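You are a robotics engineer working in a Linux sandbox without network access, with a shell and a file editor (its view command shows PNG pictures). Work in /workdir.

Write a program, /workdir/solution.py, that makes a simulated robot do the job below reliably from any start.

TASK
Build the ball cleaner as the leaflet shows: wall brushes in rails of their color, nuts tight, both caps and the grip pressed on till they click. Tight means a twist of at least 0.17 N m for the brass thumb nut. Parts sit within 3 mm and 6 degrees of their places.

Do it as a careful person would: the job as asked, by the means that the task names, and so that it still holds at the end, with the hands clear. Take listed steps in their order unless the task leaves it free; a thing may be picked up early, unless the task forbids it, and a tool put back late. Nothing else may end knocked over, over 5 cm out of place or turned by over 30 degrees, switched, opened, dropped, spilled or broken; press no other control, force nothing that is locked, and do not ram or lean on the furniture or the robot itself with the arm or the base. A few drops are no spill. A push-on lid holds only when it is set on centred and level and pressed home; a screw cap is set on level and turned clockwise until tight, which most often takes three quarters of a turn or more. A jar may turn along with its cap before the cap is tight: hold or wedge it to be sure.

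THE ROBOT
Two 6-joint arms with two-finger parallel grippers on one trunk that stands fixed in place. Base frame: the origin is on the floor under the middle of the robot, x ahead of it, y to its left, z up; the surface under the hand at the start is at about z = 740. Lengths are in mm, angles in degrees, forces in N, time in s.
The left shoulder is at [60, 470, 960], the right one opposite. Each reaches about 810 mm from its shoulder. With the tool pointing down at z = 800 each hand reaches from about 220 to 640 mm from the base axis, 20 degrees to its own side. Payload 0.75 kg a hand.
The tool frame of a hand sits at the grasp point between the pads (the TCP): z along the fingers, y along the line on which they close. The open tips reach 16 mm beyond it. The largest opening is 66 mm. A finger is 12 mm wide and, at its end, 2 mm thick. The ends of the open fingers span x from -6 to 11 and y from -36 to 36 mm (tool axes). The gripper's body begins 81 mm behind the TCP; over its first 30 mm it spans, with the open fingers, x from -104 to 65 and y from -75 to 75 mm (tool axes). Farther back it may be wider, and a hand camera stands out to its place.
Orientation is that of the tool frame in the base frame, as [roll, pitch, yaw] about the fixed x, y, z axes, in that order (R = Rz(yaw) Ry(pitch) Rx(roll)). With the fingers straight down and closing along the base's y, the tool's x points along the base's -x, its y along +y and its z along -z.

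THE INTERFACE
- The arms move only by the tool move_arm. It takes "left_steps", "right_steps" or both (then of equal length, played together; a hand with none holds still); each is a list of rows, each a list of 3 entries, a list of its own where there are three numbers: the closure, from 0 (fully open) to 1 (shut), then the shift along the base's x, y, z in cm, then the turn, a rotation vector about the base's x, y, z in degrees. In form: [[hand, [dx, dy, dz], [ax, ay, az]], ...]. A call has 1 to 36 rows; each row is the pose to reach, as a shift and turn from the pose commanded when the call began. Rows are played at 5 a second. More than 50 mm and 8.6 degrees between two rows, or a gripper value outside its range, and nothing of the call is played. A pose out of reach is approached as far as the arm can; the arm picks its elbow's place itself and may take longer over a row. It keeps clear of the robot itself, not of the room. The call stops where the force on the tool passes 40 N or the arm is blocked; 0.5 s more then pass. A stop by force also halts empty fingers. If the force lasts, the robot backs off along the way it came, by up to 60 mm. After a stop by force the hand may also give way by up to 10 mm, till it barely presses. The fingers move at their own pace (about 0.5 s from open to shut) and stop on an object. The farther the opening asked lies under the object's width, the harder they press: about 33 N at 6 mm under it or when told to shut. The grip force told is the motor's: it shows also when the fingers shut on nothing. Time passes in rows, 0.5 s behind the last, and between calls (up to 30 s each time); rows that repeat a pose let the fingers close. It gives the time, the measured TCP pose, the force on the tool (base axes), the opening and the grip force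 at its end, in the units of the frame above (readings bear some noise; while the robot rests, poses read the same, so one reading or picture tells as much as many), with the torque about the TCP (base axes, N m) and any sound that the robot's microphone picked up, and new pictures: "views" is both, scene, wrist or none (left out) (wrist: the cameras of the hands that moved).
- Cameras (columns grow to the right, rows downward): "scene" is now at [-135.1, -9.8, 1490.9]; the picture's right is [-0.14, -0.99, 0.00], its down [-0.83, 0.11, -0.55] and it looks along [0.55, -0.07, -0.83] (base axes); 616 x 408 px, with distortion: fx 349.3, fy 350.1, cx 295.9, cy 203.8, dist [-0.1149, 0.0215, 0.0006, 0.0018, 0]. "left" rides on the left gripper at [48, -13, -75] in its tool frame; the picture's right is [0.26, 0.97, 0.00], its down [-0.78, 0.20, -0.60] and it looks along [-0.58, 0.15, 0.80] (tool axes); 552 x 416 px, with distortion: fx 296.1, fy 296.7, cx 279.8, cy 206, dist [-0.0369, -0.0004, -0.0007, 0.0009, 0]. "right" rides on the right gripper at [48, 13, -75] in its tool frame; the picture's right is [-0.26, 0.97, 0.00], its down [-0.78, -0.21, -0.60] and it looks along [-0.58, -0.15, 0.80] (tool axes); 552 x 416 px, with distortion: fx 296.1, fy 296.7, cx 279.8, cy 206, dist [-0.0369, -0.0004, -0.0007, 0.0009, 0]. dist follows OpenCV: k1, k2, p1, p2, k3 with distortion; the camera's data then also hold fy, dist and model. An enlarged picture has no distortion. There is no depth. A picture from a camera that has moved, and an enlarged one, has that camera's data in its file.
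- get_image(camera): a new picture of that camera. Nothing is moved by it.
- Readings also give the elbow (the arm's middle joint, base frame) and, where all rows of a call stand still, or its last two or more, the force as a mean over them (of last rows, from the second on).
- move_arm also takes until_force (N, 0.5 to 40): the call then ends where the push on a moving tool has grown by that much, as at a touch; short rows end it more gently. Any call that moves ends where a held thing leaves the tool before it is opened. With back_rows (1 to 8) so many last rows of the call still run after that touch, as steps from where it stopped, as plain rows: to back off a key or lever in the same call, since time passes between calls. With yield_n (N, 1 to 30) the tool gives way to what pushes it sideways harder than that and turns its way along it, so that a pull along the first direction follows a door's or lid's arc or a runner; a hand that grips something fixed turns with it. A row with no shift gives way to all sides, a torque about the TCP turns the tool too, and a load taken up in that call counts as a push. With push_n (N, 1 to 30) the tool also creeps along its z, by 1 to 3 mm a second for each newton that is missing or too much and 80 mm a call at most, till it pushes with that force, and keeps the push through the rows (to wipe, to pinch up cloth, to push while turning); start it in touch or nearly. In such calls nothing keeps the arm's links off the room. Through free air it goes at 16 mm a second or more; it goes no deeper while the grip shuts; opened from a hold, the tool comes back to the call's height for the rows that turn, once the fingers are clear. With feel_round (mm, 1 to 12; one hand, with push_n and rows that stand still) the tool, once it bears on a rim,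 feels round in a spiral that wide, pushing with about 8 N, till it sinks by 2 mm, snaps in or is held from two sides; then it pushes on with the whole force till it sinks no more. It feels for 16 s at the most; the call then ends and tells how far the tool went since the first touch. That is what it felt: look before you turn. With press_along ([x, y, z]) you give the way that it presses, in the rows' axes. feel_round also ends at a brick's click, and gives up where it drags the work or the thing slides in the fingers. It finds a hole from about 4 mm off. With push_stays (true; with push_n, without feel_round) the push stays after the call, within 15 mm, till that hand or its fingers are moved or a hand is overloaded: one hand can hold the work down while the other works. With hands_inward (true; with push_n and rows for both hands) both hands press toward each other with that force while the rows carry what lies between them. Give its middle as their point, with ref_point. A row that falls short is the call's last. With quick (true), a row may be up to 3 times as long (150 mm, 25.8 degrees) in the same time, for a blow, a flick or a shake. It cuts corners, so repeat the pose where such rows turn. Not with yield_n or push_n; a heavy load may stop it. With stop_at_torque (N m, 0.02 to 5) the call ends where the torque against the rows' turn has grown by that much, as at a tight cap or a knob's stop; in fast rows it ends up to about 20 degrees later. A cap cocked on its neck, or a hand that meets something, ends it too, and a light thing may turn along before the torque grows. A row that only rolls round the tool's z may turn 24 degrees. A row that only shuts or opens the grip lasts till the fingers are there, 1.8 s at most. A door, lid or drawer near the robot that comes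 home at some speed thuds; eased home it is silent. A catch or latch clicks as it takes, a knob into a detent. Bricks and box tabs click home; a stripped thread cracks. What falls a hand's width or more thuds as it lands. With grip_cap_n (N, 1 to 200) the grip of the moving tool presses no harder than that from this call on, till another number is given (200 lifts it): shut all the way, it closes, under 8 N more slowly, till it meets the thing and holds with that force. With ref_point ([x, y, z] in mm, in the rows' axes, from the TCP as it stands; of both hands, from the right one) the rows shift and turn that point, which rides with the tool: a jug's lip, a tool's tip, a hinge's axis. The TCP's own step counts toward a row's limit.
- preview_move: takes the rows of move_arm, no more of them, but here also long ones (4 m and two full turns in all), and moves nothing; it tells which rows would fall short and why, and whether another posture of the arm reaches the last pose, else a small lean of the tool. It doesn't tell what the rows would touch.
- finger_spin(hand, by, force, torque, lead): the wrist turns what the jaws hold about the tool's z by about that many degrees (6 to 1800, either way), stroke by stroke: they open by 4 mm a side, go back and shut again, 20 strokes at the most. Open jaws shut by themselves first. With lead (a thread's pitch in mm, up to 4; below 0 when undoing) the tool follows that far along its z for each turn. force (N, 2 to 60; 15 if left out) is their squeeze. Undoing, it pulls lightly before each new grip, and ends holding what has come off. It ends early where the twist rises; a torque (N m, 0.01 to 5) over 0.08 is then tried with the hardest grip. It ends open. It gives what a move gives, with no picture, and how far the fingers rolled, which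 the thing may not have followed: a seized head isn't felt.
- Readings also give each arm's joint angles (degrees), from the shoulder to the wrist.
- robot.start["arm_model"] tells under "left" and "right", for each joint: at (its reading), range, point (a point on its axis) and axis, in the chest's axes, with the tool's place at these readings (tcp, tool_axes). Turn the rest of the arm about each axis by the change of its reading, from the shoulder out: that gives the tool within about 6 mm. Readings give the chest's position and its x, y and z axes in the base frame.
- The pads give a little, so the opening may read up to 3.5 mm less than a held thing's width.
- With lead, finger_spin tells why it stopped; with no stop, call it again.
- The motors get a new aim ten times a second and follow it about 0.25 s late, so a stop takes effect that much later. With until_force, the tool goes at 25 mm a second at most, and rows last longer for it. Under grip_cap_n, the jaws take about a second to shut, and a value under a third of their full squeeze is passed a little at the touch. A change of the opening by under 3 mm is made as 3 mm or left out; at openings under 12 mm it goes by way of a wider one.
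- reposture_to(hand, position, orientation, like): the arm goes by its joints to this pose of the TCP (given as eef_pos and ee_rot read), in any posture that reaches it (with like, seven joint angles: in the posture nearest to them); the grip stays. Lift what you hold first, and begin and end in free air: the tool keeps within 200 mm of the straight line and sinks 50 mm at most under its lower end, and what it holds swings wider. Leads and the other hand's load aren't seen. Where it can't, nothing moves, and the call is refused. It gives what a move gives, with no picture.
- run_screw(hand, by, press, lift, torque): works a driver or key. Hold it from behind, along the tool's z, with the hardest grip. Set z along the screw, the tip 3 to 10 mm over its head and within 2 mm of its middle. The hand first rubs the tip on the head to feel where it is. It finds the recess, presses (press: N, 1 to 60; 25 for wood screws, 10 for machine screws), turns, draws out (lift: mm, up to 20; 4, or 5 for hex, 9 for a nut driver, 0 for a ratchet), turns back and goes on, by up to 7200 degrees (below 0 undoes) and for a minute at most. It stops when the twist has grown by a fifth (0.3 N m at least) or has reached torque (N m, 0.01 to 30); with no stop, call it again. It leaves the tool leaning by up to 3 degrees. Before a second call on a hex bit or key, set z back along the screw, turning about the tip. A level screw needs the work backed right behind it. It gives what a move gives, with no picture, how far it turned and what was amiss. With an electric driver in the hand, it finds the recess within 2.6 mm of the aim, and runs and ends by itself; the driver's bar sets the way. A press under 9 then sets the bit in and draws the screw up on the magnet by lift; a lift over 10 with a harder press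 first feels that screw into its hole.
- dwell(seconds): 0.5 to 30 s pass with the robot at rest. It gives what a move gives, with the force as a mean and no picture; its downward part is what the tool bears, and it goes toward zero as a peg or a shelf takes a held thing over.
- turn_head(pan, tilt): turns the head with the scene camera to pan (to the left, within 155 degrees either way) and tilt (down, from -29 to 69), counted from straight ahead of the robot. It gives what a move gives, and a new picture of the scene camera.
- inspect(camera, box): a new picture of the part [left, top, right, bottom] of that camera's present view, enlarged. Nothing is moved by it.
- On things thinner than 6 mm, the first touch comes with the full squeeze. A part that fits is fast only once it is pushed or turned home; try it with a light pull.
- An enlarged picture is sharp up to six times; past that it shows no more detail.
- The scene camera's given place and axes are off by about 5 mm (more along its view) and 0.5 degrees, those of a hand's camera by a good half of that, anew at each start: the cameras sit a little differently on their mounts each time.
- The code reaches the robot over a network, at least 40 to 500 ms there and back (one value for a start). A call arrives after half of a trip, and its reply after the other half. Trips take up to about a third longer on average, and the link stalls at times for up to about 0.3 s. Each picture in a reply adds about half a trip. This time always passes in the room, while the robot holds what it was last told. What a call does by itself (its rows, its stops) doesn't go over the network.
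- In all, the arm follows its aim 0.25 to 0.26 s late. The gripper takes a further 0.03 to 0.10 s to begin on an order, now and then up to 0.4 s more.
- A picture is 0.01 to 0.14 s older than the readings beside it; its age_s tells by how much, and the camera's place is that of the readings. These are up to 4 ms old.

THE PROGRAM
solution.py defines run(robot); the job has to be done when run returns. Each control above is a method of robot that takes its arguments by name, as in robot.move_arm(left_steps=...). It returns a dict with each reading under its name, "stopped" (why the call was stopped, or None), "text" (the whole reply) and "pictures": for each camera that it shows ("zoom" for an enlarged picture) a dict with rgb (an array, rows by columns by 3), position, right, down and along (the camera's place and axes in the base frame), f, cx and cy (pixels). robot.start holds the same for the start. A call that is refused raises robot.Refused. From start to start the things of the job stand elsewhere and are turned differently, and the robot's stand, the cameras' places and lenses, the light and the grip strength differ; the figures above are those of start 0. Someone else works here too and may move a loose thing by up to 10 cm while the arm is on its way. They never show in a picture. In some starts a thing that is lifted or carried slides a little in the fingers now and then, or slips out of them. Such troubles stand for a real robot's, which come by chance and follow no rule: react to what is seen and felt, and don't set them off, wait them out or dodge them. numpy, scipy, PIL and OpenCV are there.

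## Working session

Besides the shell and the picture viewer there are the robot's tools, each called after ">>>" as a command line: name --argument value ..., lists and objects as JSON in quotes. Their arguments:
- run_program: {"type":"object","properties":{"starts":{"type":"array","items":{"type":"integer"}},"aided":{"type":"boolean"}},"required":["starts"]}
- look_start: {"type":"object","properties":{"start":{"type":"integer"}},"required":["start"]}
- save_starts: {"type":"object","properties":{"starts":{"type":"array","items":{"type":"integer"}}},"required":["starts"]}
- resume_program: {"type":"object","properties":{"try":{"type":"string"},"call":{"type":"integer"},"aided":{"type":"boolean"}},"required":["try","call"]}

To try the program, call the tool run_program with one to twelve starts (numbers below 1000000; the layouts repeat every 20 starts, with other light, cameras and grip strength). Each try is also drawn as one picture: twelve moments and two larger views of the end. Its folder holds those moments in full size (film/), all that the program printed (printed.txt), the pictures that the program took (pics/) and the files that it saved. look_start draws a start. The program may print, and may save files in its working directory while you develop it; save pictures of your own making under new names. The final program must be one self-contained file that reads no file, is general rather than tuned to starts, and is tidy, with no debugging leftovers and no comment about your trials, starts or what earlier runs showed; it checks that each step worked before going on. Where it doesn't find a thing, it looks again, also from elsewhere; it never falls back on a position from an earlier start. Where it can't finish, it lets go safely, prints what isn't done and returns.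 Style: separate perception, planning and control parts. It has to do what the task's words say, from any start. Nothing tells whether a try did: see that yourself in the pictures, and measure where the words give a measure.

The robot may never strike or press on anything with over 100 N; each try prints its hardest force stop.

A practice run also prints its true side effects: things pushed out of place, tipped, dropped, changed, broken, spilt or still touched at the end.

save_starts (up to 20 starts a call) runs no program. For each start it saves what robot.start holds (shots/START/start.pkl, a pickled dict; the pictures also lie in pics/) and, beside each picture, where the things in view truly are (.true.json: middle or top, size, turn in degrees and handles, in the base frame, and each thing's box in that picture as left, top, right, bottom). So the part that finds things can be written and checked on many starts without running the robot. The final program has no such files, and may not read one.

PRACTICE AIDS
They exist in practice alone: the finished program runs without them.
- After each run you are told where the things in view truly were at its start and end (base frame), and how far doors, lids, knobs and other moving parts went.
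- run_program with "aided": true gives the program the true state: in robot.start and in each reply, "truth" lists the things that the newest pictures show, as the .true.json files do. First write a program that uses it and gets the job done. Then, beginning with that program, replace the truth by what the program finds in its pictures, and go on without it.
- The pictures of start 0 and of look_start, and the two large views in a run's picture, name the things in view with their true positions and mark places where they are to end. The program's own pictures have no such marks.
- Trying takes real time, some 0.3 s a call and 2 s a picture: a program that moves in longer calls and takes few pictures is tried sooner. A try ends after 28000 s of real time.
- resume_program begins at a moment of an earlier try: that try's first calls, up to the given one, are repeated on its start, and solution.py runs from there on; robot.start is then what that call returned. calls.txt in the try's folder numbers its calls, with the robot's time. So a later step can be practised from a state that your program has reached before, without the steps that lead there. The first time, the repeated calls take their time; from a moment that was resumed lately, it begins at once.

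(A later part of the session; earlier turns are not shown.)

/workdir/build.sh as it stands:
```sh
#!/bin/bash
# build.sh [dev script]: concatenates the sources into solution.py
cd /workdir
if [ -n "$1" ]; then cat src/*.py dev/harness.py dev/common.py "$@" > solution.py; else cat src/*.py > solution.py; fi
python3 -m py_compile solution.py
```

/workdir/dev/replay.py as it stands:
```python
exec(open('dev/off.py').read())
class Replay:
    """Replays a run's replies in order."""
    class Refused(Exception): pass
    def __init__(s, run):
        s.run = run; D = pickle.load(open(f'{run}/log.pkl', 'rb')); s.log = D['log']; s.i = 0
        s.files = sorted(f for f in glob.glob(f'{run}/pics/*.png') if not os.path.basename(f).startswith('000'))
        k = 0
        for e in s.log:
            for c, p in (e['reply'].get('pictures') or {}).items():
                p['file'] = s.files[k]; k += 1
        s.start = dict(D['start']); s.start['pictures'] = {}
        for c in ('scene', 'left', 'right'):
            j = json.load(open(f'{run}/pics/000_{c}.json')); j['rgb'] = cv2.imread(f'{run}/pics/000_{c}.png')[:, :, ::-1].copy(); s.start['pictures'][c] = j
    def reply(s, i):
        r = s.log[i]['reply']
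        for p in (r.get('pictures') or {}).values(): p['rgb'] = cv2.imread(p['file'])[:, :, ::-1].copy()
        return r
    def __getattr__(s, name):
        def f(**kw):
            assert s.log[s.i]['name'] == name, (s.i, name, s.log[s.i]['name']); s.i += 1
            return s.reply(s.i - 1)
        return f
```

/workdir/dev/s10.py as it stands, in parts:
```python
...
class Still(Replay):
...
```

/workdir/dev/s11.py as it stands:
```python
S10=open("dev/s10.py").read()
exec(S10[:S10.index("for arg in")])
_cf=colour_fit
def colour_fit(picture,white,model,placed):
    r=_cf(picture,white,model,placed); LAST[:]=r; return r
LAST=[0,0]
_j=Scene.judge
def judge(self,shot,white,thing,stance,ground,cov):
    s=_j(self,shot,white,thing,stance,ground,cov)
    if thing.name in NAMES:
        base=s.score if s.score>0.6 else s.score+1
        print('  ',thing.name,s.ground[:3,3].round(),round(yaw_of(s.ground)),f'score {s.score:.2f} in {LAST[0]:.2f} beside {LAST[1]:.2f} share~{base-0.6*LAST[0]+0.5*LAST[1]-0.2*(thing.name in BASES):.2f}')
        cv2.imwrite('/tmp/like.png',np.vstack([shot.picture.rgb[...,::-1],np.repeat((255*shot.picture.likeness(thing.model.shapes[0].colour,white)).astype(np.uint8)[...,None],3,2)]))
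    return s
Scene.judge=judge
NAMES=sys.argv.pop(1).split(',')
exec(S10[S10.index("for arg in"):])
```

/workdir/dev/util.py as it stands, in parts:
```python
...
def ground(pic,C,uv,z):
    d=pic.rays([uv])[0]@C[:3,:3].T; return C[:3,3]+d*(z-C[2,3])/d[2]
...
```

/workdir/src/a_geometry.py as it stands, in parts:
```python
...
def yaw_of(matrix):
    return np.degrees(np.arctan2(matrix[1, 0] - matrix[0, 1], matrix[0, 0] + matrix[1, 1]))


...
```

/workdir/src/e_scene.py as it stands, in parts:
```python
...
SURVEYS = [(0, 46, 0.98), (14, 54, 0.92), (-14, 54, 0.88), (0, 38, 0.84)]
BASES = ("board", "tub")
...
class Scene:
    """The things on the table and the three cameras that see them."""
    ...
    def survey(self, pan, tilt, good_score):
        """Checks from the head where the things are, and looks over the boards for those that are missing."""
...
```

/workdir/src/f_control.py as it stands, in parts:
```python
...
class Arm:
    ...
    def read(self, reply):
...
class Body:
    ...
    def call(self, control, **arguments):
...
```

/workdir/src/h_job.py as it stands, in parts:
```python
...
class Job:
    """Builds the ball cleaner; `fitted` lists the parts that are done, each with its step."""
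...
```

```bash
cd /workdir; cat src/g_skills.py; cat dev/s10.py; cat dev/mock.py | head -60
```

```text
# =============================================================================
# Control: moves that are guided by pictures
# =============================================================================

# Sideways offsets at which a part is tried on its seat, one after another.
PROBES = np.array([(0, 0)] * 3 + [polar(0.8 + 0.11 * i, 137.5 * i) for i in range(15)])
# The crank's square is also tried at these turns.
PROBE_TURNS = np.diff([0, 0, 0, 0, 5, -5, 0, 10, -10, 5, -5, 0, 15, -15, 0, 20, -20, 10, 0])
CRANK_PLAY = spread(0.3, 0.3, 0.5, 2, 0.3, 3)
PRESS_FORCES = (10, 15, 19, 23, 28, 33)
ROLL, STROKES, DROP_PER_STROKE, NUT_SQUEEZE = 160, 14, 0.9, 22
# In N m: the rise that ends a stroke, the twist that is aimed at, and the least that is tight beyond the friction.
NUT_RISE, NUT_TWIST, NUT_TIGHT = 0.19, 0.39, 0.3
NEAREST_AIM = 222.0
CLEARANCE = 22.0


class Skills:
    """Carrying, taking, setting in, pressing and screwing, on top of the arms and the scene."""

    def __init__(self, body, scene):
        self.body, self.scene = body, scene

    def held(self, arm):
        return next((thing for thing in self.scene.things if thing.parent is arm.tool), None)

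    def holder(self, part):
        return next((arm for arm in self.body.arms if part.parent is arm.tool), None)

    def outline(self, arm):
        """Points of the fingertips and of what they hold, in the tool's frame."""
        tips = np.array([(3, side * (arm.width / 2 + 3), 17) for side in (-1, 1)])
        part = self.held(arm)
        return tips if part is None else np.vstack([tips, apply(inverse(arm.tool.pose), part.corners)])

    def bulk(self, arm):
        return np.vstack([self.outline(arm), PALM_CORNERS])

    def raised(self, arm, goal, lowest):
        """A pose over `goal` with all of the hand and its load above a height, drawn in to stay in reach."""
        goal = lifted(goal, max(0, lowest - apply(goal, self.bulk(arm))[:, 2].min()))
        while arm.stretch(goal) > arm.REACH:
            inward = (arm.shoulder - apply(goal, (0, 0, -200))) * (1, 1, 0)
            goal = pose(3 * inward / np.linalg.norm(inward)) @ goal
        return goal

    def route(self, arm, goal):
        """Postures that take the hand up, over all that stands on its way, and down to a pose."""
        end = arm.posture(goal)
        if end is None:
            raise Mishap(f"the {arm.side} arm cannot reach {goal[:3, 3].round()}")
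        swept = np.vstack([apply(arm.tool_at(joints), self.bulk(arm)) for joints in np.linspace(arm.joints, end, 20)])
        lowest = self.scene.table.pose[2, 3] + CLEARANCE
        for thing in self.scene.things:
            corners = thing.corners
            near = np.all((swept > corners.min(0) - 45)[:, :2] & (swept < corners.max(0) + 45)[:, :2], axis=1)
            if thing.parent is not arm.tool and np.any(near & (swept[:, 2] < corners[:, 2].max() + 60)):
                lowest = max(lowest, corners[:, 2].max() + CLEARANCE)
        rise = arm.line(self.raised(arm, arm.tool.pose, lowest), partly=True)
        sink = arm.line(self.raised(arm, goal, lowest), end, partly=True)[::-1]
        middle = [arm.posture(self.raised(arm, arm.tool_at(joints), lowest), joints)
                  for joints in np.linspace(rise[-1], sink[0], 16)[1:-1]]
        return rise + [joints for joints in middle if joints is not None] + sink

    def parking(self, arms):
        """Ways to the side of the table for those of some arms that are not there."""
        goals = {arm: hand_pose((340, arm.sign * 540, 960)) for arm in arms}
        return {arm: self.route(arm, goal) for arm, goal in goals.items()
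                if np.linalg.norm((arm.tool.pose - goal)[:3, 3]) > 60}

    def move(self, ways, speed=32, free=True):
        """Follows ways, and checks that nothing stopped the arms and that they still hold their loads."""
        stopped = self.body.follow(ways, speed, free) if ways else None
        for arm in ways:
            part = self.held(arm)
            if part is not None and (arm.width < part.grasp.width - 6 or "left the tool" in str(stopped)):
                part.lose()
                raise Mishap(f"the {part.name} slipped out of the fingers")
        if stopped:
            for arm, way in ways.items():
                arm.setbacks.append(arm.tool_at(way[-1]))
            raise Mishap(f"a move was stopped: {stopped}")

    def park(self):
        """Lets go of what the hands only pinch, and takes them out of the way."""
        for arm in self.body.arms:
            if self.held(arm) is None and arm.opening < arm.width - 1:
                self.body.grip(arm, arm.width + 10)
        self.move(self.parking(self.body.arms))

    def travel(self, arm, goal):
        """Takes a hand to a pose, with the other one out of its way."""
        ways = self.parking([other for other in self.body.arms if other is not arm])
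        if arm.sign * goal[1, 3] < 120:
            self.move(ways)
            ways = {}
        self.move({arm: self.route(arm, goal), **ways})

    def settle(self, arm, goal, within=1.0, tries=3):
        """Goes straight to a pose and trims until the fingertips and their load are there within some mm."""
        points = self.outline(arm)
        for _ in range(tries):
            miss = apply(goal, points) - apply(arm.tool.pose, points)
            if np.linalg.norm(miss * (1, 1, 0.4), axis=1).max() < within:
                return
            self.move({arm: arm.line(goal)}, 12)
            if (arm.tool.pose - goal)[2, 3] > 3 and arm.force[2] > 9:
                arm.lose_aim()
                arm.setbacks.append(goal)
                raise Mishap("something is in the way")

    def rise(self, arm, height):
        self.move({arm: arm.line(self.raised(arm, lifted(arm.tool.pose, height), 0), partly=True)}, 12)

    def look(self, arm, *things, twice=False):
        """Measures things with what they stand on; the head looks too if asked, at wide loads, and in doubt."""
        base, target, load = things[0].root, things[-1], self.held(arm)
        order = list(dict.fromkeys([base, *self.scene.turning_with(things[0]), *things]))
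        shot = self.scene.hand_shot(arm)
        views = [{thing: self.scene.measure(shot, thing) for thing in order}]
        if twice or False in (views[0][base], views[0][target]) or target is load and load.size > 200:
            shot = self.scene.zoom(np.vstack([thing.corners for thing in order]))
            views.append({thing: self.scene.measure(shot, thing) for thing in order})
        if base is self.scene.tub and not views[0][base] and views[-1][base] is False:
            raise Mishap("the tub is not where it was")
        if not any(view[target] for view in views) and any(view[target] is False for view in views):
            if target is load:
                load.loosen(load.doubt)
            else:
                target.miss()
            raise Mishap(f"the {target.name} is not where it was")

    def peer(self, arm, goal):
        """A picture from an empty hand at a pose."""
        arm.opening = OPEN
        self.travel(arm, goal)
        shot = self.scene.hand_shot(arm)
        for base in self.scene.things:
            if base.name in BASES:
                self.scene.measure(shot, base)
        return shot

    def approach(self, arm, thing, grasp):
        """Brings the fingers just over a thing, looking at it on the way."""
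        arm.opening = grasp.opening
        above = np.clip(thing.top - (thing.pose @ grasp.frame)[2, 3], -6, 14) + 12
        self.travel(arm, lifted(thing.pose @ grasp.tool, above + 25))
        self.look(arm, thing)
        self.settle(arm, lifted(thing.pose @ grasp.tool, above), 1.5)
        self.look(arm, thing)
        thing.grasp = grasp

    def holding(self, arm, thing):
        """Tells whether shut fingers are as far apart as a thing is wide."""
        return abs(arm.width + 1.3 - thing.grasp.width) < 4

    def pinch(self, arm, thing):
        """Shuts the fingers on a thing that they have approached."""
        self.settle(arm, thing.pose @ thing.grasp.tool, 1.2)
        self.body.grip(arm, 0)
        thing.root.loosen(standing(1.5, 0.5))
        if not self.holding(arm, thing):
            thing.miss()
            arm.setbacks.append(arm.tool.pose)
            raise Mishap(f"the fingers missed the {thing.name}")

    def take(self, arm, part):
        """Takes a part and lifts it straight up, off what holds it."""
        self.pinch(arm, part)
        part.ride_on(arm.tool)
        grasp = part.grasp
        part.doubt = carried(grasp.frame, spread(3, 0.3, 3, 1, 6, 2))
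        part.loosen(carried(grasp.frame, spread(0.7, 3, 0.7, 3, 1.5, 3 if grasp.flat else 1)))
        off = pose_twist(inverse(grasp.frame) @ grasp.tool @ part.local @ grasp.frame)
        fixed = [1, 3, 5] if grasp.flat else [1, 3]
        part.constrain(adjoint(inverse(grasp.frame))[fixed], -off[fixed], [0.25, 0.7, 1.0][:len(fixed)])
        arm.unsure += 0.15 ** 2
        self.rise(arm, 28)
        self.look(arm, part)

    def lower(self, arm, part, place, aside=(0, 0)):
        """Lowers a held part in short steps, so that it never bears hard on anything; returns its offset."""
        lowest = place.leave - 3
        while True:
            height = max(place.offset_of(part)[2] - 7, lowest)
            self.move({arm: arm.line(place.tool_for(part, height, aside))}, 5, free=False)
            offset = place.offset_of(part)
            if offset[2] > height + (2.2 if arm.force[2] > 4.5 else 5.5) or height == lowest:
                return offset

    def hover(self, arm, part, place):
        """Brings a held part over its seat, and looks at both."""
        self.travel(arm, place.tool_for(part, place.entry + HOVER))
        part.loosen(0.03 * part.doubt)
        self.look(arm, place.base, part)

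    def insert(self, arm, part, place):
        """Brings a part down from over its seat; where it catches, it is lifted and tried anew."""
        height, drift = place.entry, np.zeros(2)
        for count, probe in enumerate(PROBES):
            if part.name == "crank":
                place.base.shift(upright(yaw=PROBE_TURNS[count]))
            inside = height < place.entry - 4
            aside = probe if inside else probe - drift
            self.move({arm: arm.line(place.tool_for(part, height + (2.5 if inside else 6.5), aside))}, 12)
            if count % 3 == 0:
                part.loosen(0.03 * part.doubt if count else 0)
                self.look(arm, place.base, part, twice=count > 0)
            if not inside:
                self.move({arm: arm.line(place.tool_for(part, height + 2.5, aside))}, 12)
            offset = self.lower(arm, part, place, aside)
            if offset[2] < place.leave + 2.5:
                return
            height = min(offset[2], place.entry + 3)
            drift += (np.clip(offset[:2] - aside, -1.5, 1.5) - drift) / (count + 2)
        raise Mishap(f"the {part.name} does not go in")

    def set_down(self, arm, part, place):
        """Lays a held part on the table."""
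        self.travel(arm, place.tool_for(part, 25))
        self.look(arm, part)
        self.settle(arm, place.tool_for(part, 7), 1.5)
        self.lower(arm, part, place)
        self.release(arm, part, place)
        part.doubt = carried(pose(rotation=place.seat[:3, :3].T), standing(4, 3))

    def back_off(self, arm, thing):
        """Opens the fingers round a thing, rises clear of it and looks at it."""
        self.body.grip(arm, thing.grasp.width + 8)
        self.rise(arm, min(thing.top - apply(arm.tool.pose, PINCH)[2], 20) + 25)
        self.look(arm, thing)

    def release(self, arm, part, place):
        """Lets go of a part at a place, and measures how it sits."""
        yaw = 2 if part.period else 0.01
        sitting = lifted(place.seat, 0 if part.fast else place.rest)
        part.put(place.base, sitting, spread(0.7, 0.7, 2 + (place.leave - place.rest) / 4, 1, 1, yaw))
        part.doubt = spread(2, 2, 4 + place.leave / 2, 3, 3, 2.5 * yaw)
        part.root.loosen(standing(0.7, 0.3))
        self.back_off(arm, part)
        play = min(2, 100 / part.size)
        part.doubt = CRANK_PLAY if part.name == "crank" else spread(0.5, 0.5, 0.5, play, play, min(play, yaw))

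    def bear_down(self, arm, part, touch):
        """Pushes straight down from a pose, harder and harder, until a part clicks home."""
        clicks = self.body.clicks
        self.move({arm: arm.line(lifted(touch, -2))}, 5, free=False)
        for force in PRESS_FORCES:
            posture = arm.line(lifted(touch, (arm.tool.pose - touch)[2, 3]))[-1]
            if self.body.clicks > clicks or self.body.strain(arm, posture + arm.straining((0, 0, -force))):
                break
        part.fast |= self.body.clicks > clicks
        self.body.strain(arm, arm.joints)
        part.root.loosen(standing(0.7, 0.3))

    def poke(self, arm, part, grasp):
        """Presses on the top of a part with shut fingers."""
        self.approach(arm, part, grasp)
        touch = part.pose @ grasp.tool
        self.settle(arm, lifted(touch, 4), 0.8)
        self.bear_down(arm, part, touch)
        part.loosen(spread(0.5, 0.5, 3, 1, 1, 0.01))
        self.rise(arm, 25)

    def steer(self, arm, grip, grasp, press):
        """Pinches the grip, presses it down its pin if told to, and points the crank as in the leaflet."""
        self.approach(arm, grip, grasp)
        self.pinch(arm, grip)
        crank, rotor = grip.parent, grip.parent.parent
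        if press:
            self.bear_down(arm, grip, arm.tool.pose)
            grip.shift(pose((0, 0, CRANK_TOP - grip.local[2, 3])))
        rotor.shift(upright(yaw=-yaw_of(rotor.local @ crank.local)))
        for _ in range(2):
            self.move({arm: arm.line(grip.pose @ grasp.tool)}, 5, free=False)
        rotor.loosen(spread(0.3, 0.3, 0.3, 1, 1, 2))
        crank.loosen(spread(0.3, 0.3, 0.5, 1.5, 0.5, 1))
        grip.loosen(spread(0.2, 0.2, 1.5, 0.5, 0.5, 0.01))
        self.back_off(arm, grip)

    def stroke(self, arm, nut, place):
        """Rolls the open hand back round a nut, and turns the nut on; tells whether it began to hold against that."""
        arm.opening = nut.grasp.width + 10
        self.body.roll(arm, -ROLL, grip_cap_n=FULL_SQUEEZE)
        self.look(arm, nut)
        height = np.clip(place.offset_of(nut)[2], 0, place.leave)
        yaw = yaw_of(inverse(place.pose) @ arm.tool.pose @ inverse(nut.grasp.tool))
        goal = place.pose @ upright(z=height, yaw=yaw) @ nut.grasp.tool
        self.settle(arm, goal, 0.8, 2)
        arm.opening = 0
        sinking = arm.leading(arm.line(lifted(goal, -1.5)))[-1]
        stopped = self.body.roll(arm, ROLL, 18, sinking, grip_cap_n=NUT_SQUEEZE, stop_at_torque=NUT_RISE)
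        nut.shift(pose((0, 0, -min(height, DROP_PER_STROKE))))
        nut.loosen(spread(0.1, 0.1, 0.7, 0.3, 0.3, 0.01))
        nut.root.loosen(standing(1, 0.5))
        return bool(stopped) or arm.twist > NUT_RISE + 0.05 or not self.holding(arm, nut)

    def wrench(self, arm, nut):
        """Takes a nut anew and twists it in small steps, past a pair of its flats; returns the greatest torque."""
        self.back_off(arm, nut)
        self.approach(arm, nut, nut.grasp)
        self.pinch(arm, nut)
        twists = [0]
        while twists[-1] < NUT_TWIST and self.holding(arm, nut) and (len(twists) < 11 or twists[-1] > max(twists[:-1])):
            self.body.roll(arm, arm.sense * arm.aim[5] + 5)
            twists.append(arm.twist)
        self.body.strain(arm, arm.joints)
        return max(twists)

    def screw(self, arm, nut, grasp, place):
        """Turns a nut down its stud in strokes of the wrist, and makes it tight."""
        nut.fast = True
        self.approach(arm, nut, grasp)
        tight = any(self.stroke(arm, nut, place) and self.wrench(arm, nut) > NUT_TIGHT for _ in range(STROKES))
        self.back_off(arm, nut)
        if not tight or place.offset_of(nut)[2] > 3:
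            raise Mishap(f"the {nut.name} does not get tight")

    def draw(self, arm, tool):
        """Draws what the fingers pinch to a pose, leading it by as much as it lags, and lets the arm go slack."""
        lag = np.zeros(6)
        for _ in range(4):
            aims = [joints + lag for joints in arm.paced(arm.line(tool), 12)]
            aims = [aim for aim in aims if arm.chain.links(aim)[0][0, 3] > NEAREST_AIM]
            if not aims or self.body.play({arm: aims}) or np.linalg.norm((arm.tool.pose - tool)[:2, 3]) < 5:
                break
            lag = 0.9 * (arm.aim - arm.joints)
        self.body.strain(arm, arm.joints)

    def drag(self, arm, tub, grasp, goal):
        """Slides the tub over the table."""
        self.approach(arm, tub, grasp)
        self.pinch(arm, tub)
        self.draw(arm, goal @ grasp.tool)
        moved = inverse(tub.parent.pose) @ arm.tool.pose @ inverse(grasp.tool)
        tub.put(tub.parent, upright(*moved[:2, 3], 0, yaw_of(moved)), standing(8, 6))
        self.back_off(arm, tub)


exec(open('dev/replay.py').read())
src=open('dev/harness.py').read(); exec(src[src.index('def truth_pose'):src.index('def dev_run')])
class Still(Replay):
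    def inspect(s, camera, box):
        c=[i for i in range(2,8) if s.log[i]['name']=='inspect']
        return s.reply(min(c,key=lambda i:np.abs(np.array(s.log[i]['args']['box'])-box).sum()))
    def reply(s,i):
        r=Replay.reply(s,i)
        for p in (r.get('pictures') or {}).values():
            v=p['rgb'].astype(np.float32)
            if s.gain is None:
                pic=Picture(p)
                class C: pose=pic.read
                s.gain=1 if not s.level else s.level/table_colour(Shot(pic,C)).mean()*s.cast
            m=v.mean(2,keepdims=True); v=m+(v-m)*s.sat
            p['rgb']=np.clip(v*s.gain,0,255).astype(np.uint8)
        return r
_accept=Scene.accept
def accept(self,thing,sightings):
    r=_accept(self,thing,sightings); top=sorted(sightings,key=lambda s:-s.score)
    other=[s.score for s in top if np.linalg.norm((s.ground-top[0].ground)[:3,3])>15]
    OUT.append((top[0].score if top else 0,other[0] if other else -1,thing.name[:9])); return r
Scene.accept=accept
for arg in sys.argv[1:]:
    run_,level=arg.split(':'); run_='runs/'+run_; rng=np.random.default_rng(int(level)+len(run_))
    OUT=[]; rb=Still(run_); rb.level=float(level); rb.gain=None; rb.cast=1+0.03*rng.standard_normal(3); rb.sat=rng.uniform(.9,1.1) if rb.level else 1; job=Job(rb); sc=job.scene; t0=time.time()
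    job.body.call('move_arm'); sc.survey(*SURVEYS[0])
    k=int(run_.split('start')[1])%20; tr=json.load(open(glob.glob(f'shots/{k}/pics/*scene.true.json')[0]))['things']
    errs=[]
    for t in tr:
        n,T=truth_pose(t)
        if n and sc.named(n):
            b=min(sc.named(n),key=lambda o:np.linalg.norm((o.pose-T)[:2,3])); errs.append((np.linalg.norm((b.pose-T)[:2,3]),abs(wrap(yaw_of(inverse(T)@b.pose),b.period)) if b.period else 0,n))
    print(arg,sc.white.round(),f'{time.time()-t0:.0f}s missing',[t.name for t in sc.missing],'worst',[f'{e[2]} {e[0]:.0f}mm {e[1]:.0f}d' for e in (max(errs),max(errs,key=lambda e:e[1]))],'low',', '.join(f'{n} {a:.2f}' for a,b,n in sorted(OUT)[:4]),flush=True)
"""A kinematic stand-in to shake out plain errors: python3 dev/mock.py [script]"""
exec(open('dev/off.py').read())
START=pickle.load(open('shots/0/start.pkl','rb'))
tiny=np.eye(6)*1e-2
class Mock:
    class Refused(Exception): pass
    def __init__(s):
        s.start=START; s.state={k:v for k,v in START.items() if k!='pictures'}; s.state['time']=0.; s.job=None; s.strokes=0; s.snap=False
        s.cmd={}; s.joints={}
    def base(s,**k): return {**s.state,'stopped':None,'text':'',**k}
    def move_arm(s,left_steps=None,right_steps=None,**k):
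        job=s.job; stopped=None; heard=None
        for arm,rows in ((job.body.left,left_steps),(job.body.right,right_steps)):
            if not rows: continue
            assert len(rows)<=36
            sd=arm.side; T0=s.cmd.get(sd,arm.reading); J=s.joints.get(sd,arm.joints); prev=T0
            for c,d,r in rows:
                T=pose(T0[:3,3]+10*np.array(d),turn(r)@T0[:3,:3]); tw=pose_twist(inverse(prev)@T)
                if np.linalg.norm(tw[:3])>50 or (np.linalg.norm(tw[3:])>8.6 and not (np.linalg.norm(tw[3:5])<1 and abs(tw[5])<=24)): raise s.Refused(f'step {tw}')
                prev=T; J=arm.chain.solve(T,J)
            s.cmd[sd]=T; s.joints[sd]=J
            s.state[sd+'_eef_pos']=T[:3,3].tolist(); s.state[sd+'_ee_rot']=Rotation.from_matrix(T[:3,:3]).as_euler('xyz',True).tolist()
            s.state[sd+'_joint angles']=np.insert(J,2,0).tolist(); w=(1-c)*66
            near=[t for t in job.scene.things if t.grasp and t.grasp.width and (t.parent is arm.tool or np.linalg.norm(((t.pose@t.grasp.tool)-T)[:3,3])<25)]
            s.state[sd+'_grip_width']=max([w]+[t.grasp.width-1.3 for t in near]); s.state['time']+=0.2*len(rows)+0.9
        if 'stop_at_torque' in k:
            s.strokes+=1
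            if s.strokes>=7: stopped='torque'; s.strokes=0
        for sd in ('left','right'): s.state[sd+'_torque']=[0,0,0.4 if not s.strokes else 0.1]
        if s.snap: heard='snap'; s.snap=False
        return s.base(stopped=stopped,heard=heard)
    def turn_head(s,**k): return s.base(pictures={'scene':START['pictures']['scene']})
    def inspect(s,**k): return dict(pictures={'zoom':START['pictures']['scene']},text='',stopped=None)
    def get_image(s,camera): return dict(pictures={camera:START['pictures'][camera]},text='',stopped=None)
Arm.BAND=Arm.BAND*0+0.011; Arm.SAG=Arm.SAG*0; Arm.STIFFNESS=Arm.STIFFNESS*10; Arm.READ_STIFFNESS=Arm.READ_STIFFNESS*100
Scene.measure=lambda *a,**k: True
Scene.calibrate=lambda *a: True
Scene.realign=lambda *a: 0
def survey(sc,*a):
    sc.turn_head(0,46); sc.good_score=0.98
    for n,T in LAY+RAY+[('tub',upright(530,10,740,3))]:
        t=next((t for t in sc.kit if t.name==n and not t.parent and not t.grasp),None)
        if t and not hasattr(sc,'once'): t.put(sc.table,inverse(sc.table.pose)@T,tiny); t.doubt=tiny
    sc.once=1
Scene.survey=survey
def hunt(sc,thing,*a):
    thing.put(sc.table,upright(380,200 if thing.pose[1,3]>0 else -250,0,30)@rests(thing.name)[-1],tiny); return True
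Scene.hunt=hunt
_bd=Skills.bear_down
def bd(self,*a): M.snap=True; _bd(self,*a)
Skills.bear_down=bd
M=Mock(); _init=Job.__init__
def init(self,robot): _init(self,robot); M.job=self
Job.__init__=init
os.makedirs('/tmp/mock',exist_ok=True)
if sys.argv[1:]:
    for f in ['dev/harness.py','dev/common.py',sys.argv[1]]: exec(compile(open(f).read(),f,'exec'))
    layout=lambda robot:int(sys.argv[2]); os.chdir('/tmp/mock')
t0=time.time(); run(M); print('robot time',round(M.state['time']),'cpu',round(time.time()-t0))
```

```bash
cd /workdir; ./build.sh && (time python3 dev/mock.py 2>&1 | tail -5) & cd /workdir; sleep 2; python3 dev/s10.py 029_start$(ls runs | grep 029_ | head -1 | sed 's/.*start//'):0 2>&1 | tail -3; wait; ls runs | grep -E '^(029|031|032)' | tr '\n' ' '; awk 'length>120{print FILENAME": "FNR": "length}' src/*.py
```

```text
The ball cleaner is built.
robot time 826 cpu 14
029_start319:0 [173. 174. 169.] 30s missing [] worst ['seal ring 8mm 1d', 'blue wall brush 6mm 2d'] low floor bru 1.07, red wall  1.16, crank 1.18, blue wall 1.21
029_start319 029_start324 029_start326 029_start336 029_start345 029_start347 029_start353 029_start355 029_start376 029_start387 029_start396 029_start397 031_start112 031_start113 031_start116 031_start117 031_start119 031_start120 031_start121 031_start122 032_start140 032_start141 032_start142 032_start143 032_start144 032_start145 032_start146 032_start147 032_start148 032_start149 032_start150 032_start152 src/b_parts.py: 80: 121
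src/ea_plan.py: 144: 121
real	0m14.799s
user	0m18.611s
sys	0m0.496s
```

```bash
cd /workdir; A=$(ls runs | grep -E '^(029)' | sed 's/$/:0/'); B=$(ls runs | grep -E '^(032)' | sed 's/$/:0/'); (OMP_NUM_THREADS=1 python3 dev/s10.py $A > /tmp/a.txt 2>&1 &) ; OMP_NUM_THREADS=1 python3 dev/s10.py $B > /tmp/b.txt 2>&1; sleep 20; cut -c1-220 /tmp/a.txt /tmp/b.txt
```

```text
029_start319:0 [173. 174. 169.] 25s missing [] worst ['seal ring 8mm 1d', 'blue wall brush 6mm 2d'] low floor bru 1.07, red wall  1.16, crank 1.18, blue wall 1.21
029_start324:0 [265. 265. 249.] 25s missing [] worst ['seal ring 13mm 1d', 'rotor 9mm 119d'] low floor bru 1.09, crank 1.11, seal ring 1.17, board 1.18
029_start326:0 [222. 229. 235.] 25s missing [] worst ['shaft cap 7mm 0d', 'rotor 4mm 120d'] low floor bru 1.12, crank 1.22, red wall  1.25, rotor 1.25
029_start336:0 [265. 250. 231.] 25s missing [] worst ['lid 10mm 0d', 'red wall brush 7mm 2d'] low crank 1.09, red wall  1.12, board 1.15, floor bru 1.18
029_start345:0 [205. 197. 182.] 25s missing [] worst ['bushing 14mm 0d', 'blue wall brush 12mm 3d'] low red wall  1.14, floor bru 1.19, tub 1.24, rotor 1.25
029_start347:0 [177. 171. 161.] 25s missing [] worst ['crank 9mm 1d', 'red wall brush 6mm 2d'] low floor bru 1.01, crank 1.18, seal ring 1.18, red wall  1.19
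029_start353:0 [177. 171. 157.] 27s missing [] worst ['seal ring 4mm 0d', 'rotor 3mm 120d'] low red wall  1.13, floor bru 1.14, rotor 1.18, blue wall 1.22
029_start355:0 [265. 265. 265.] 26s missing [] worst ['seal ring 13mm 0d', 'blue wall brush 9mm 2d'] low floor bru 1.06, board 1.07, board 1.08, red wall  1.14
029_start376:0 [218. 222. 219.] 26s missing [] worst ['seal ring 8mm 0d', 'blue wall brush 7mm 2d'] low floor bru 1.17, red wall  1.17, crank 1.18, red wall  1.18
029_start387:0 [212. 210. 197.] 25s missing [] worst ['seal ring 6mm 0d', 'blue wall brush 3mm 2d'] low floor bru 1.12, red wall  1.13, crank 1.21, seal ring 1.22
029_start396:0 [230. 226. 216.] 24s missing [] worst ['lid 5mm 0d', 'rotor 1mm 121d'] low floor bru 1.12, crank 1.18, red wall  1.21, seal ring 1.22
029_start397:0 [231. 265. 265.] 26s missing [] worst ['seal ring 10mm 0d', 'blue wall brush 6mm 2d'] low floor bru 1.11, board 1.14, crank 1.19, seal ring 1.21
032_start140:0 [211. 208. 196.] 25s missing [] worst ['bushing 4mm 0d', 'red wall brush 1mm 3d'] low floor bru 1.16, red wall  1.17, blue wall 1.21, seal ring 1.22
032_start141:0 [217. 221. 215.] 24s missing [] worst ['seal ring 13mm 1d', 'red wall brush 12mm 3d'] low floor bru 1.08, red wall  1.15, crank 1.19, seal ring 1.20
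032_start142:0 [186. 178. 161.] 25s missing [] worst ['lid 8mm 0d', 'blue wall brush 6mm 2d'] low floor bru 1.12, red wall  1.16, blue wall 1.23, seal ring 1.23
032_start143:0 [186. 193. 198.] 25s missing [] worst ['seal ring 15mm 1d', 'red wall brush 13mm 4d'] low floor bru 1.15, red wall  1.16, crank 1.22, blue wall 1.24
032_start144:0 [196. 185. 177.] 24s missing [] worst ['lid 5mm 0d', 'blue wall brush 2mm 3d'] low floor bru 1.07, red wall  1.14, crank 1.17, seal ring 1.21
032_start145:0 [265. 265. 265.] 18s missing ['board', 'lid', 'port cap', 'crank', 'grip', 'nut', 'nut', 'nut', 'shaft cap'] worst ['seal ring 12mm 1d', 'red wall brush 9mm 178d'] low lid -0.72, crank -0.14, board -0.00, 
032_start146:0 [184. 188. 181.] 27s missing [] worst ['seal ring 3mm 0d', 'blue wall brush 1mm 2d'] low floor bru 1.15, blue wall 1.20, lid 1.25, seal ring 1.26
032_start147:0 [251. 244. 231.] 26s missing [] worst ['seal ring 9mm 1d', 'blue wall brush 7mm 2d'] low red wall  1.09, board 1.13, crank 1.14, floor bru 1.17
032_start148:0 [186. 184. 180.] 26s missing [] worst ['seal ring 11mm 1d', 'rotor 8mm 120d'] low floor bru 1.07, red wall  1.17, blue wall 1.19, crank 1.20
032_start149:0 [247. 240. 227.] 25s missing [] worst ['bushing 9mm 0d', 'red wall brush 7mm 3d'] low red wall  1.04, board 1.16, floor bru 1.18, crank 1.18
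032_start150:0 [189. 198. 194.] 23s missing [] worst ['bushing 6mm 0d', 'red wall brush 3mm 3d'] low floor bru 1.10, crank 1.18, red wall  1.19, seal ring 1.20
032_start152:0 [216. 221. 223.] 28s missing [] worst ['seal ring 10mm 1d', 'rotor 7mm 119d'] low floor bru 1.19, rotor 1.24, red wall  1.25, lid 1.25
```

```bash
cd /workdir; head -40 runs/032_start145/say.txt | cut -c1-200; head -14 runs/032_start145/calls.txt | cut -c1-160; ls runs/032_start145/pics | head -12; cat dev/replay.py | head -40; cat dev/off.py
```

```text
[0 0.0] layout 5
[0 0.0]   fit left fingers+ share 0.93 n 130 twist [ 5.3 -3.2  2.1  0.1  0.4  0.2] 0.1s 
[0 0.0]   fit right fingers+ share 0.93 n 130 twist [ 1.6 -0.6 -3.6  0.2  0.1 -0.2] 0.1s 
[1 4.1] move l by [  9.6 423.  -20.9] off [0.4 0.  1. ] Fz 0.6 w 65.9
[1 4.1] move r by [ -41.3 -380.4    1.4] off [-1.3  0.4 -0.4] Fz 1.1 w 65.9
[2 5.3]   SIGHT board 1.13 [568. 306. 740.] y-179 t0 | 1.13 [568. 306. 740.] y1 t0 | 0.96 [ 573. -268.  740.] y-179 t0 | 0.92 [588. 286. 740.] y91 t0
[2 5.3]   fit scene board share 0.55 n 307 twist [ 1.1  0.4  1.6 -0.4 -0.4 -0. ] 0.1s 
[2 5.3]   SIGHT board 0.96 [ 580. -271.  740.] y-179 t0 | 0.91 [ 580. -271.  740.] y1 t0 | 0.90 [ 600. -251.  740.] y91 t0 | -0.34 [ 602. -118.  740.] y84 t0
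[2 5.3]   SIGHT tub 1.22 [513.   6. 740.] y-2 t0 | 1.09 [514.   6. 740.] y178 t0 | 1.08 [513.   5. 740.] y88 t0 | 1.06 [513.   6. 740.] y-91 t0
[2 5.3]   fit scene tub share 0.64 n 700 twist [ 2.5  0.4 -2.8  0.1  0.1  0.1] 0.1s 
[3 5.3]   fit scene tub share 0.76 n 700 twist [ 0.1 -1.2 -2.1 -0.3 -0.2 -0.3] 0.2s 
[3 5.3]   REALIGN False
[4 5.3]   fit scene board share 0.62 n 307 twist [ 1.3 -0.5 -0.1  0.3  0.1 -0.4] 0.2s 
[4 5.3]   SIGHT board -0.00 [574. 216. 740.] y1 t0 | -0.10 [459. 304. 740.] y-180 t0 | -0.26 [574. 200. 740.] y119 t0 | -0.35 [654. 341. 740.] y103 t0
[4 5.3]   SIGHT lid -0.72 [678. 435. 740.] y101 t0 | -0.78 [705. 300. 748.] y130 t0 | -0.83 [690. 454. 742.] y-4 t0 | -0.83 [712. 456. 749.] y-164 t0
[4 5.3]   SIGHT seal ring 1.22 [616. 371. 741.] y1 t0 | 1.15 [617. 372. 740.] y110 t0 | 1.14 [617. 372. 740.] y-109 t0 | 1.07 [616. 372. 740.] y-139 t0
[4 5.3]   fit scene seal ring share 0.69 n 585 twist [-0.6 -0.3 -7.3  0.  -0.   0. ] 0.1s 
[4 5.3]   SIGHT floor brush 1.15 [609. 368. 749.] y-0 t0
[4 5.3]   fit scene floor brush share 0.70 n 177 twist [-1.1 -0.6 -1.5  0.   0.  -0. ] 0.1s 
[4 5.3]   SIGHT rotor 1.14 [482. 305. 749.] y61 t0 | 1.10 [482. 305. 749.] y-179 t0 | 1.09 [482. 305. 749.] y-59 t0 | 0.75 [483. 306. 749.] y-175 t0
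[4 5.3]   fit scene rotor share 0.75 n 300 twist [ 1.9 -1.2 -2.8 -0.  -0.1 -0. ] 0.1s 
[4 5.3]   SIGHT red wall brush 1.27 [469. 190. 749.] y1 t0 | 1.08 [610. 192. 749.] y2 t0 | -0.06 [637. 181. 749.] y-76 t0 | -0.48 [616. 185. 749.] y-78 t0
[4 5.3]   fit scene red wall brush share 0.83 n 116 twist [ 1.1  0.3 -1.4  0.1  0.   0. ] 0.0s 
[4 5.3]   SIGHT blue wall brush 1.11 [680. 192. 748.] y2 t0 | 1.09 [540. 191. 749.] y2 t0 | -0.24 [559. 197. 749.] y21 t0 | -0.30 [556. 188. 749.] y-73 t0
[4 5.3]   fit scene blue wall brush share 0.77 n 117 twist [ 4.1  0.8 -4.1  0.  -0.   0.4] 0.1s 
[4 5.3]   SIGHT red wall brush 1.09 [610. 192. 749.] y2 t0 | 0.78 [616. 181. 749.] y-90 t0 | -0.02 [610. 192. 749.] y-178 t0 | -0.10 [634. 180. 749.] y-75 t0
[4 5.3]   fit scene red wall brush share 0.73 n 117 twist [ 3.1  0.6 -3.   0.1  0.   0.2] 0.1s 
[4 5.3]   SIGHT blue wall brush 1.09 [540. 191. 749.] y2 t0 | -0.17 [555. 196. 749.] y15 t0 | -0.19 [563. 181. 749.] y-75 t0 | -0.24 [556. 185. 749.] y98 t0
[4 5.3]   fit scene blue wall brush share 0.72 n 116 twist [ 2.5  0.5 -2.9  0.1  0.  -0. ] 0.1s 
[4 5.3]   SIGHT port cap 
[4 5.3]   SIGHT crank -0.15 [712. 199. 749.] y2 t0 | -0.29 [720. 157. 749.] y-139 t0 | -0.33 [712. 155. 749.] y178 t0 | -0.34 [686. 233. 749.] y22 t0
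[4 5.3]   SIGHT grip 
[4 5.3]   SIGHT bushing 1.35 [475. 410. 748.] y-0 t0 | 1.35 [474. 410. 748.] y-0 t0
[4 5.3]   fit scene bushing share 0.92 n 109 twist [-4.3 -2.9 -5.7 -0.   0.  -0. ] 0.0s 
[4 5.3]   SIGHT nut 0.80 [570. 358. 749.] y-0 t0 | 0.78 [597. 387. 749.] y0 t0 | 0.77 [619. 336. 749.] y-0 t0 | 0.75 [582. 344. 749.] y0 t0
[4 5.3]   SIGHT shaft cap 
[4 5.3] SURVEY 20s missing ['board', 'lid', 'port cap', 'crank', 'grip', 'nut', 'nut', 'nut', 'shaft cap'] board [573. 306. 740.] -179; tub [513.   5. 740.] -2; seal ring [613. 371. 756.] 1; floor bru
[5 27.4]   SIGHT board 1.10 [ 578. -270.  740.] y-179 t0 | 1.06 [ 578. -271.  740.] y1 t0 | 0.97 [ 597. -251.  740.] y91 t0 | -0.26 [ 567. -105.  740.] y79 t0
[5 27.4]   fit scene board share 0.55 n 307 twist [ 0.1 -0.1  0.3 -0.  -0.  -0. ] 0.1s 
[6 27.4]   fit scene tub share 0.77 n 700 twist [-1.8  1.2  0.2  0.   0.  -0. ] 0.2s 
1 4.1 s move_arm
2 5.3 s turn_head
3 10.0 s inspect
4 10.8 s inspect
5 27.4 s turn_head
6 29.4 s inspect
7 30.2 s inspect
8 31.3 s inspect
9 46.8 s move_arm
10 46.9 s get_image
11 48.8 s move_arm
12 49.9 s move_arm
13 51.0 s move_arm
14 51.1 s get_image
000_left.json
000_left.png
000_right.json
000_right.png
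000_scene.json
000_scene.png
002_scene.json
002_scene.png
003_zoom.json
003_zoom.png
004_zoom.json
004_zoom.png
exec(open('dev/off.py').read())
class Replay:
    """Replays a run's replies in order."""
    class Refused(Exception): pass
    def __init__(s, run):
        s.run = run; D = pickle.load(open(f'{run}/log.pkl', 'rb')); s.log = D['log']; s.i = 0
        s.files = sorted(f for f in glob.glob(f'{run}/pics/*.png') if not os.path.basename(f).startswith('000'))
        k = 0
        for e in s.log:
            for c, p in (e['reply'].get('pictures') or {}).items():
                p['file'] = s.files[k]; k += 1
        s.start = dict(D['start']); s.start['pictures'] = {}
        for c in ('scene', 'left', 'right'):
            j = json.load(open(f'{run}/pics/000_{c}.json')); j['rgb'] = cv2.imread(f'{run}/pics/000_{c}.png')[:, :, ::-1].copy(); s.start['pictures'][c] = j
    def reply(s, i):
        r = s.log[i]['reply']
        for p in (r.get('pictures') or {}).values(): p['rgb'] = cv2.imread(p['file'])[:, :, ::-1].copy()
        return r
    def __getattr__(s, name):
        def f(**kw):
            assert s.log[s.i]['name'] == name, (s.i, name, s.log[s.i]['name']); s.i += 1
            return s.reply(s.i - 1)
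        return f
import glob,json,pickle,time,sys,os
for f in sorted(glob.glob('/workdir/src/*.py')): exec(compile(open(f).read(),f,'exec'))
np.set_printoptions(precision=2,suppress=True,linewidth=170)
def load(f):
    j=json.load(open(f[:-4]+'.json')); j['rgb']=cv2.imread(f)[:,:,::-1].copy(); return Picture(j)
def camcov(Tcb,st,sr):
    A=adjoint(inverse(Tcb)); return A@spread(st,st,st,sr,sr,sr)@A.T
def draw(pic,items,scale=2,box=None,gamma=0.8):
    im=(255*(pic.rgb[:,:,::-1]/255.)**gamma).astype(np.uint8)
    x0,y0,x1,y1=box or (0,0,*pic.size)
    im=cv2.resize(im[y0:y1,x0:x1],None,fx=scale,fy=scale,interpolation=cv2.INTER_CUBIC)
    for members,T,bl,col in items:
        o=Outline(pic,members,T,bl,limit=3000)
        for u,v in pic.project(apply(T,o.points)):
            cv2.circle(im,(int(((u-x0+.5)*scale-.5)*4),int(((v-y0+.5)*scale-.5)*4)),4,col,-1,cv2.LINE_AA,2)
    return im
LAY=[('board',upright(570,300,740)),('floor brush',upright(605,362,749)),('seal ring',upright(605,362,761)),('rotor',upright(478,300,749,60)),('bushing',upright(472,405,749))]+[(('red','blue')[i%2]+' wall brush',upright(465+70*i,185,749)) for i in range(4)]
RAY=[('board',upright(570,-280,740)),('lid',upright(605,-342,761)),('crank',upright(465,-245.5,749)),('port cap',upright(472,-168,749)),('shaft cap',upright(530,-218,749)),('grip',upright(470,-390,749))]+[('nut',upright(545+65*i,-155,749)) for i in range(3)]
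```

```bash
cd /workdir; sed 's/^_accept=Scene.accept/_accept=Scene.accept; VERB=1/; s/    OUT.append(/    if "wall" in thing.name: print(thing.name,[(round(s.score,2),s.count,s.ground[:2,3].round(),round(yaw_of(s.ground))) for s in top[:5]])\n    OUT.append(/' dev/s10.py > dev/s11.py; python3 dev/s11.py 032_start145:0 029_start355:0 032_start149:0 | cut -c1-260
```

```text
red wall brush [(np.float32(1.25), 116, array([469., 190.]), 1), (np.float32(1.07), 117, array([610., 192.]), 2), (np.float32(1.01), 126, array([626., 178.]), -75), (np.float32(0.93), 100, array([617., 185.]), -51), (np.float32(-0.51), 126, array([485., 187.])
blue wall brush [(np.float32(1.17), 117, array([680., 192.]), 2), (np.float32(1.12), 116, array([540., 191.]), 2), (np.float32(-0.23), 117, array([554., 195.]), 26), (np.float32(-0.39), 126, array([557., 188.]), -74), (np.float32(-0.46), 86, array([687., 185.]
red wall brush [(np.float32(1.07), 117, array([610., 192.]), 2), (np.float32(1.05), 126, array([610., 192.]), -178), (np.float32(1.01), 126, array([626., 178.]), -75), (np.float32(0.94), 117, array([619., 194.]), 11), (np.float32(0.9), 100, array([620., 185.])
blue wall brush [(np.float32(1.13), 116, array([540., 191.]), 2), (np.float32(1.13), 116, array([540., 191.]), 2), (np.float32(-0.31), 116, array([543., 191.]), 47), (np.float32(-0.35), 100, array([557., 188.]), -73), (np.float32(-0.53), 100, array([695., 213.
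032_start145:0 [265. 265. 265.] 19s missing ['board', 'lid', 'port cap', 'crank', 'grip', 'nut', 'nut', 'nut', 'shaft cap'] worst ['seal ring 12mm 1d', 'red wall brush 9mm 178d'] low lid -0.72, crank -0.14, board -0.00, grip 0.00
red wall brush [(np.float32(1.34), 116, array([468., 200.]), 1), (np.float32(1.13), 117, array([609., 202.]), 2), (np.float32(1.09), 90, array([471., 201.]), 18), (np.float32(1.02), 126, array([624., 188.]), -75), (np.float32(0.89), 100, array([618., 198.]), -
blue wall brush [(np.float32(1.26), 117, array([678., 203.]), 3), (np.float32(1.21), 116, array([538., 201.]), 2), (np.float32(1.2), 116, array([538., 201.]), 2), (np.float32(-0.2), 126, array([554., 193.]), -89), (np.float32(-0.24), 106, array([ 719., -230.])
red wall brush [(np.float32(1.14), 117, array([608., 202.]), 2), (np.float32(1.11), 117, array([608., 202.]), 3), (np.float32(1.02), 126, array([624., 188.]), -75), (np.float32(1.0), 126, array([632., 190.]), -75), (np.float32(0.89), 100, array([617., 198.]), 
blue wall brush [(np.float32(1.21), 116, array([537., 201.]), 2), (np.float32(1.21), 116, array([538., 201.]), 2), (np.float32(0.77), 99, array([542., 200.]), -59), (np.float32(-0.2), 126, array([554., 193.]), -88), (np.float32(-0.24), 106, array([ 719., -230.
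029_start355:0 [265. 265. 265.] 26s missing [] worst ['seal ring 13mm 0d', 'blue wall brush 9mm 2d'] low floor bru 1.06, board 1.07, board 1.08, red wall  1.14
red wall brush [(np.float32(1.21), 116, array([460., 190.]), 2), (np.float32(0.99), 86, array([616., 177.]), -75), (np.float32(0.86), 100, array([608., 186.]), -44), (np.float32(-0.12), 86, array([627., 179.]), -77), (np.float32(-0.37), 126, array([ 454., -377
blue wall brush [(np.float32(1.25), 116, array([529., 190.]), 2), (np.float32(1.21), 117, array([669., 191.]), 2), (np.float32(-0.17), 86, array([545., 177.]), -75), (np.float32(-0.23), 126, array([675., 179.]), -92), (np.float32(-0.25), 111, array([ 706., -23
red wall brush [(np.float32(1.04), 117, array([600., 191.]), 3), (np.float32(0.99), 86, array([616., 177.]), -75), (np.float32(0.93), 92, array([609., 193.]), 13), (np.float32(0.86), 100, array([608., 186.]), -44), (np.float32(-0.12), 100, array([627., 179.]),
blue wall brush [(np.float32(1.21), 117, array([669., 191.]), 3), (np.float32(1.2), 127, array([669., 191.]), 3), (np.float32(0.69), 86, array([686., 176.]), -79), (np.float32(-0.24), 126, array([675., 179.]), -92), (np.float32(-0.25), 111, array([ 706., -236.
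032_start149:0 [247. 240. 227.] 25s missing [] worst ['bushing 9mm 0d', 'red wall brush 7mm 3d'] low red wall  1.04, board 1.16, floor bru 1.18, crank 1.18
```

View /workdir/runs/032_start145/pics/004_zoom.png

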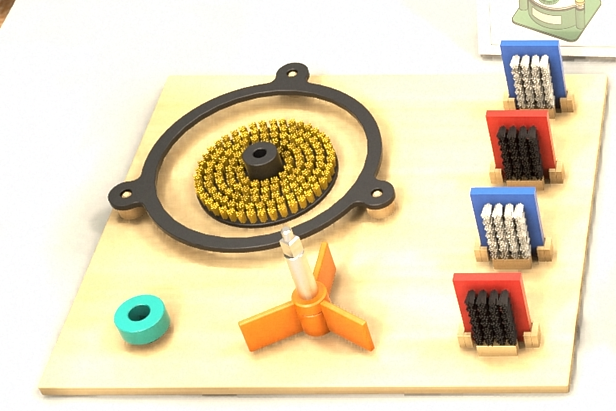

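```bash
cd /workdir; cat > dev/s12.py <<'EOF'
"""wall brush standing margins: true pose vs. rivals. args RUN..."""
exec(open('dev/s10.py').read().split('_accept=Scene.accept')[0])
_cf=colour_fit; LAST=[None]
def colour_fit(*a):
    LAST[0]=_cf(*a); return LAST[0]
_j=Scene.judge; INFO={}
def judge(self,shot,white,thing,stance,ground,cov):
    s=_j(self,shot,white,thing,stance,ground,cov); INFO[id(s)]=LAST[0]; KEEP.append(s); return s
KEEP=[]; Scene.judge=judge
_accept=Scene.accept
def accept(self,thing,sightings):
    if 'wall' in thing.name:
        top=sorted(sightings,key=lambda s:-s.score)[:4]
        print('  ',thing.name[:4],' | '.join(f'{s.score:.2f} in{INFO[id(s)][0]:.2f} be{INFO[id(s)][1]:.2f} x{s.ground[0,3]:.0f} y{yaw_of(s.ground):.0f}' for s in top))
    return _accept(self,thing,sightings)
Scene.accept=accept
_comb=Scene.comb
Scene.comb=lambda self,views,things:_comb(self,views,[t for t in things if t.name in BASES or 'wall' in t.name])
if os.environ.get('MOD'): exec(os.environ['MOD'])
for arg in sys.argv[1:]:
    rb=Still('runs/'+arg); rb.level=0; rb.gain=None; rb.cast=1; rb.sat=1; job=Job(rb); sc=job.scene
    print(arg); job.body.call('move_arm'); sc.survey(*SURVEYS[0])
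EOF
python3 dev/s12.py 032_start145 032_start149 & MOD='COLOURS["red"]=COLOURS["red"]._replace(sheen=0)' python3 dev/s12.py 032_start145 032_start149 > /tmp/b.txt; wait; cat /tmp/b.txt
```

```text
032_start145
   red  1.25 in0.71 be0.00 x470 y1 | 1.06 in0.65 be0.06 x610 y2 | 1.01 in0.60 be0.16 x626 y-75 | 0.93 in0.63 be0.11 x617 y-51
   blue 1.16 in0.71 be0.01 x680 y2 | 1.13 in0.72 be0.04 x540 y1 | -0.24 in0.43 be0.07 x553 y27 | -0.35 in0.28 be0.50 x557 y-73
   red  1.07 in0.65 be0.06 x610 y2 | 1.03 in0.55 be0.04 x610 y-178 | 1.02 in0.60 be0.16 x626 y-75 | 1.01 in0.54 be0.02 x620 y7
   blue 1.13 in0.72 be0.04 x540 y2 | 1.13 in0.72 be0.04 x540 y1 | -0.13 in0.40 be0.05 x563 y-75 | -0.31 in0.51 be0.18 x543 y47
032_start149
   red  1.21 in0.76 be0.04 x460 y2 | 1.03 in0.62 be0.14 x616 y-75 | 0.82 in0.56 be0.17 x614 y-59 | -0.10 in0.49 be0.12 x627 y-76
   blue 1.24 in0.85 be0.04 x529 y2 | 1.20 in0.82 be0.04 x669 y2 | -0.17 in0.47 be0.16 x545 y-75 | -0.24 in0.47 be0.19 x675 y-92
   red  1.04 in0.65 be0.11 x600 y3 | 1.02 in0.54 be0.05 x599 y-177 | 0.99 in0.62 be0.15 x616 y-75 | 0.88 in0.59 be0.11 x608 y-44
   blue 1.21 in0.83 be0.04 x669 y3 | 1.21 in0.82 be0.04 x669 y2 | 0.66 in0.59 be0.38 x674 y-27 | -0.24 in0.46 be0.19 x676 y-92
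032_start145
   red  1.24 in0.69 be0.00 x470 y1 | 1.06 in0.62 be0.03 x610 y2 | 1.00 in0.56 be0.15 x626 y-75 | 0.91 in0.60 be0.11 x617 y-51
   blue 1.16 in0.71 be0.01 x680 y2 | 1.13 in0.72 be0.04 x540 y1 | -0.24 in0.43 be0.07 x553 y27 | -0.35 in0.28 be0.50 x557 y-73
   red  1.07 in0.62 be0.03 x610 y2 | 1.01 in0.57 be0.14 x626 y-75 | 1.00 in0.52 be0.02 x620 y7 | 0.90 in0.60 be0.12 x617 y-51
   blue 1.13 in0.72 be0.04 x540 y2 | 1.13 in0.72 be0.04 x540 y1 | -0.13 in0.40 be0.05 x563 y-75 | -0.31 in0.51 be0.18 x543 y47
032_start149
   red  1.19 in0.72 be0.02 x460 y2 | 1.05 in0.61 be0.04 x600 y3 | 1.01 in0.57 be0.11 x616 y-75 | 0.82 in0.55 be0.16 x614 y-59
   blue 1.24 in0.85 be0.04 x529 y2 | 1.20 in0.82 be0.04 x669 y2 | -0.17 in0.47 be0.16 x545 y-75 | -0.24 in0.47 be0.19 x675 y-92
   red  1.05 in0.61 be0.04 x600 y3 | 0.97 in0.56 be0.12 x616 y-75 | 0.86 in0.54 be0.08 x608 y-44 | -0.02 in0.42 be0.02 x669 y3
   blue 1.21 in0.83 be0.04 x669 y3 | 1.21 in0.82 be0.04 x669 y2 | 0.74 in0.55 be0.19 x686 y-78 | -0.23 in0.47 be0.19 x675 y-92
```

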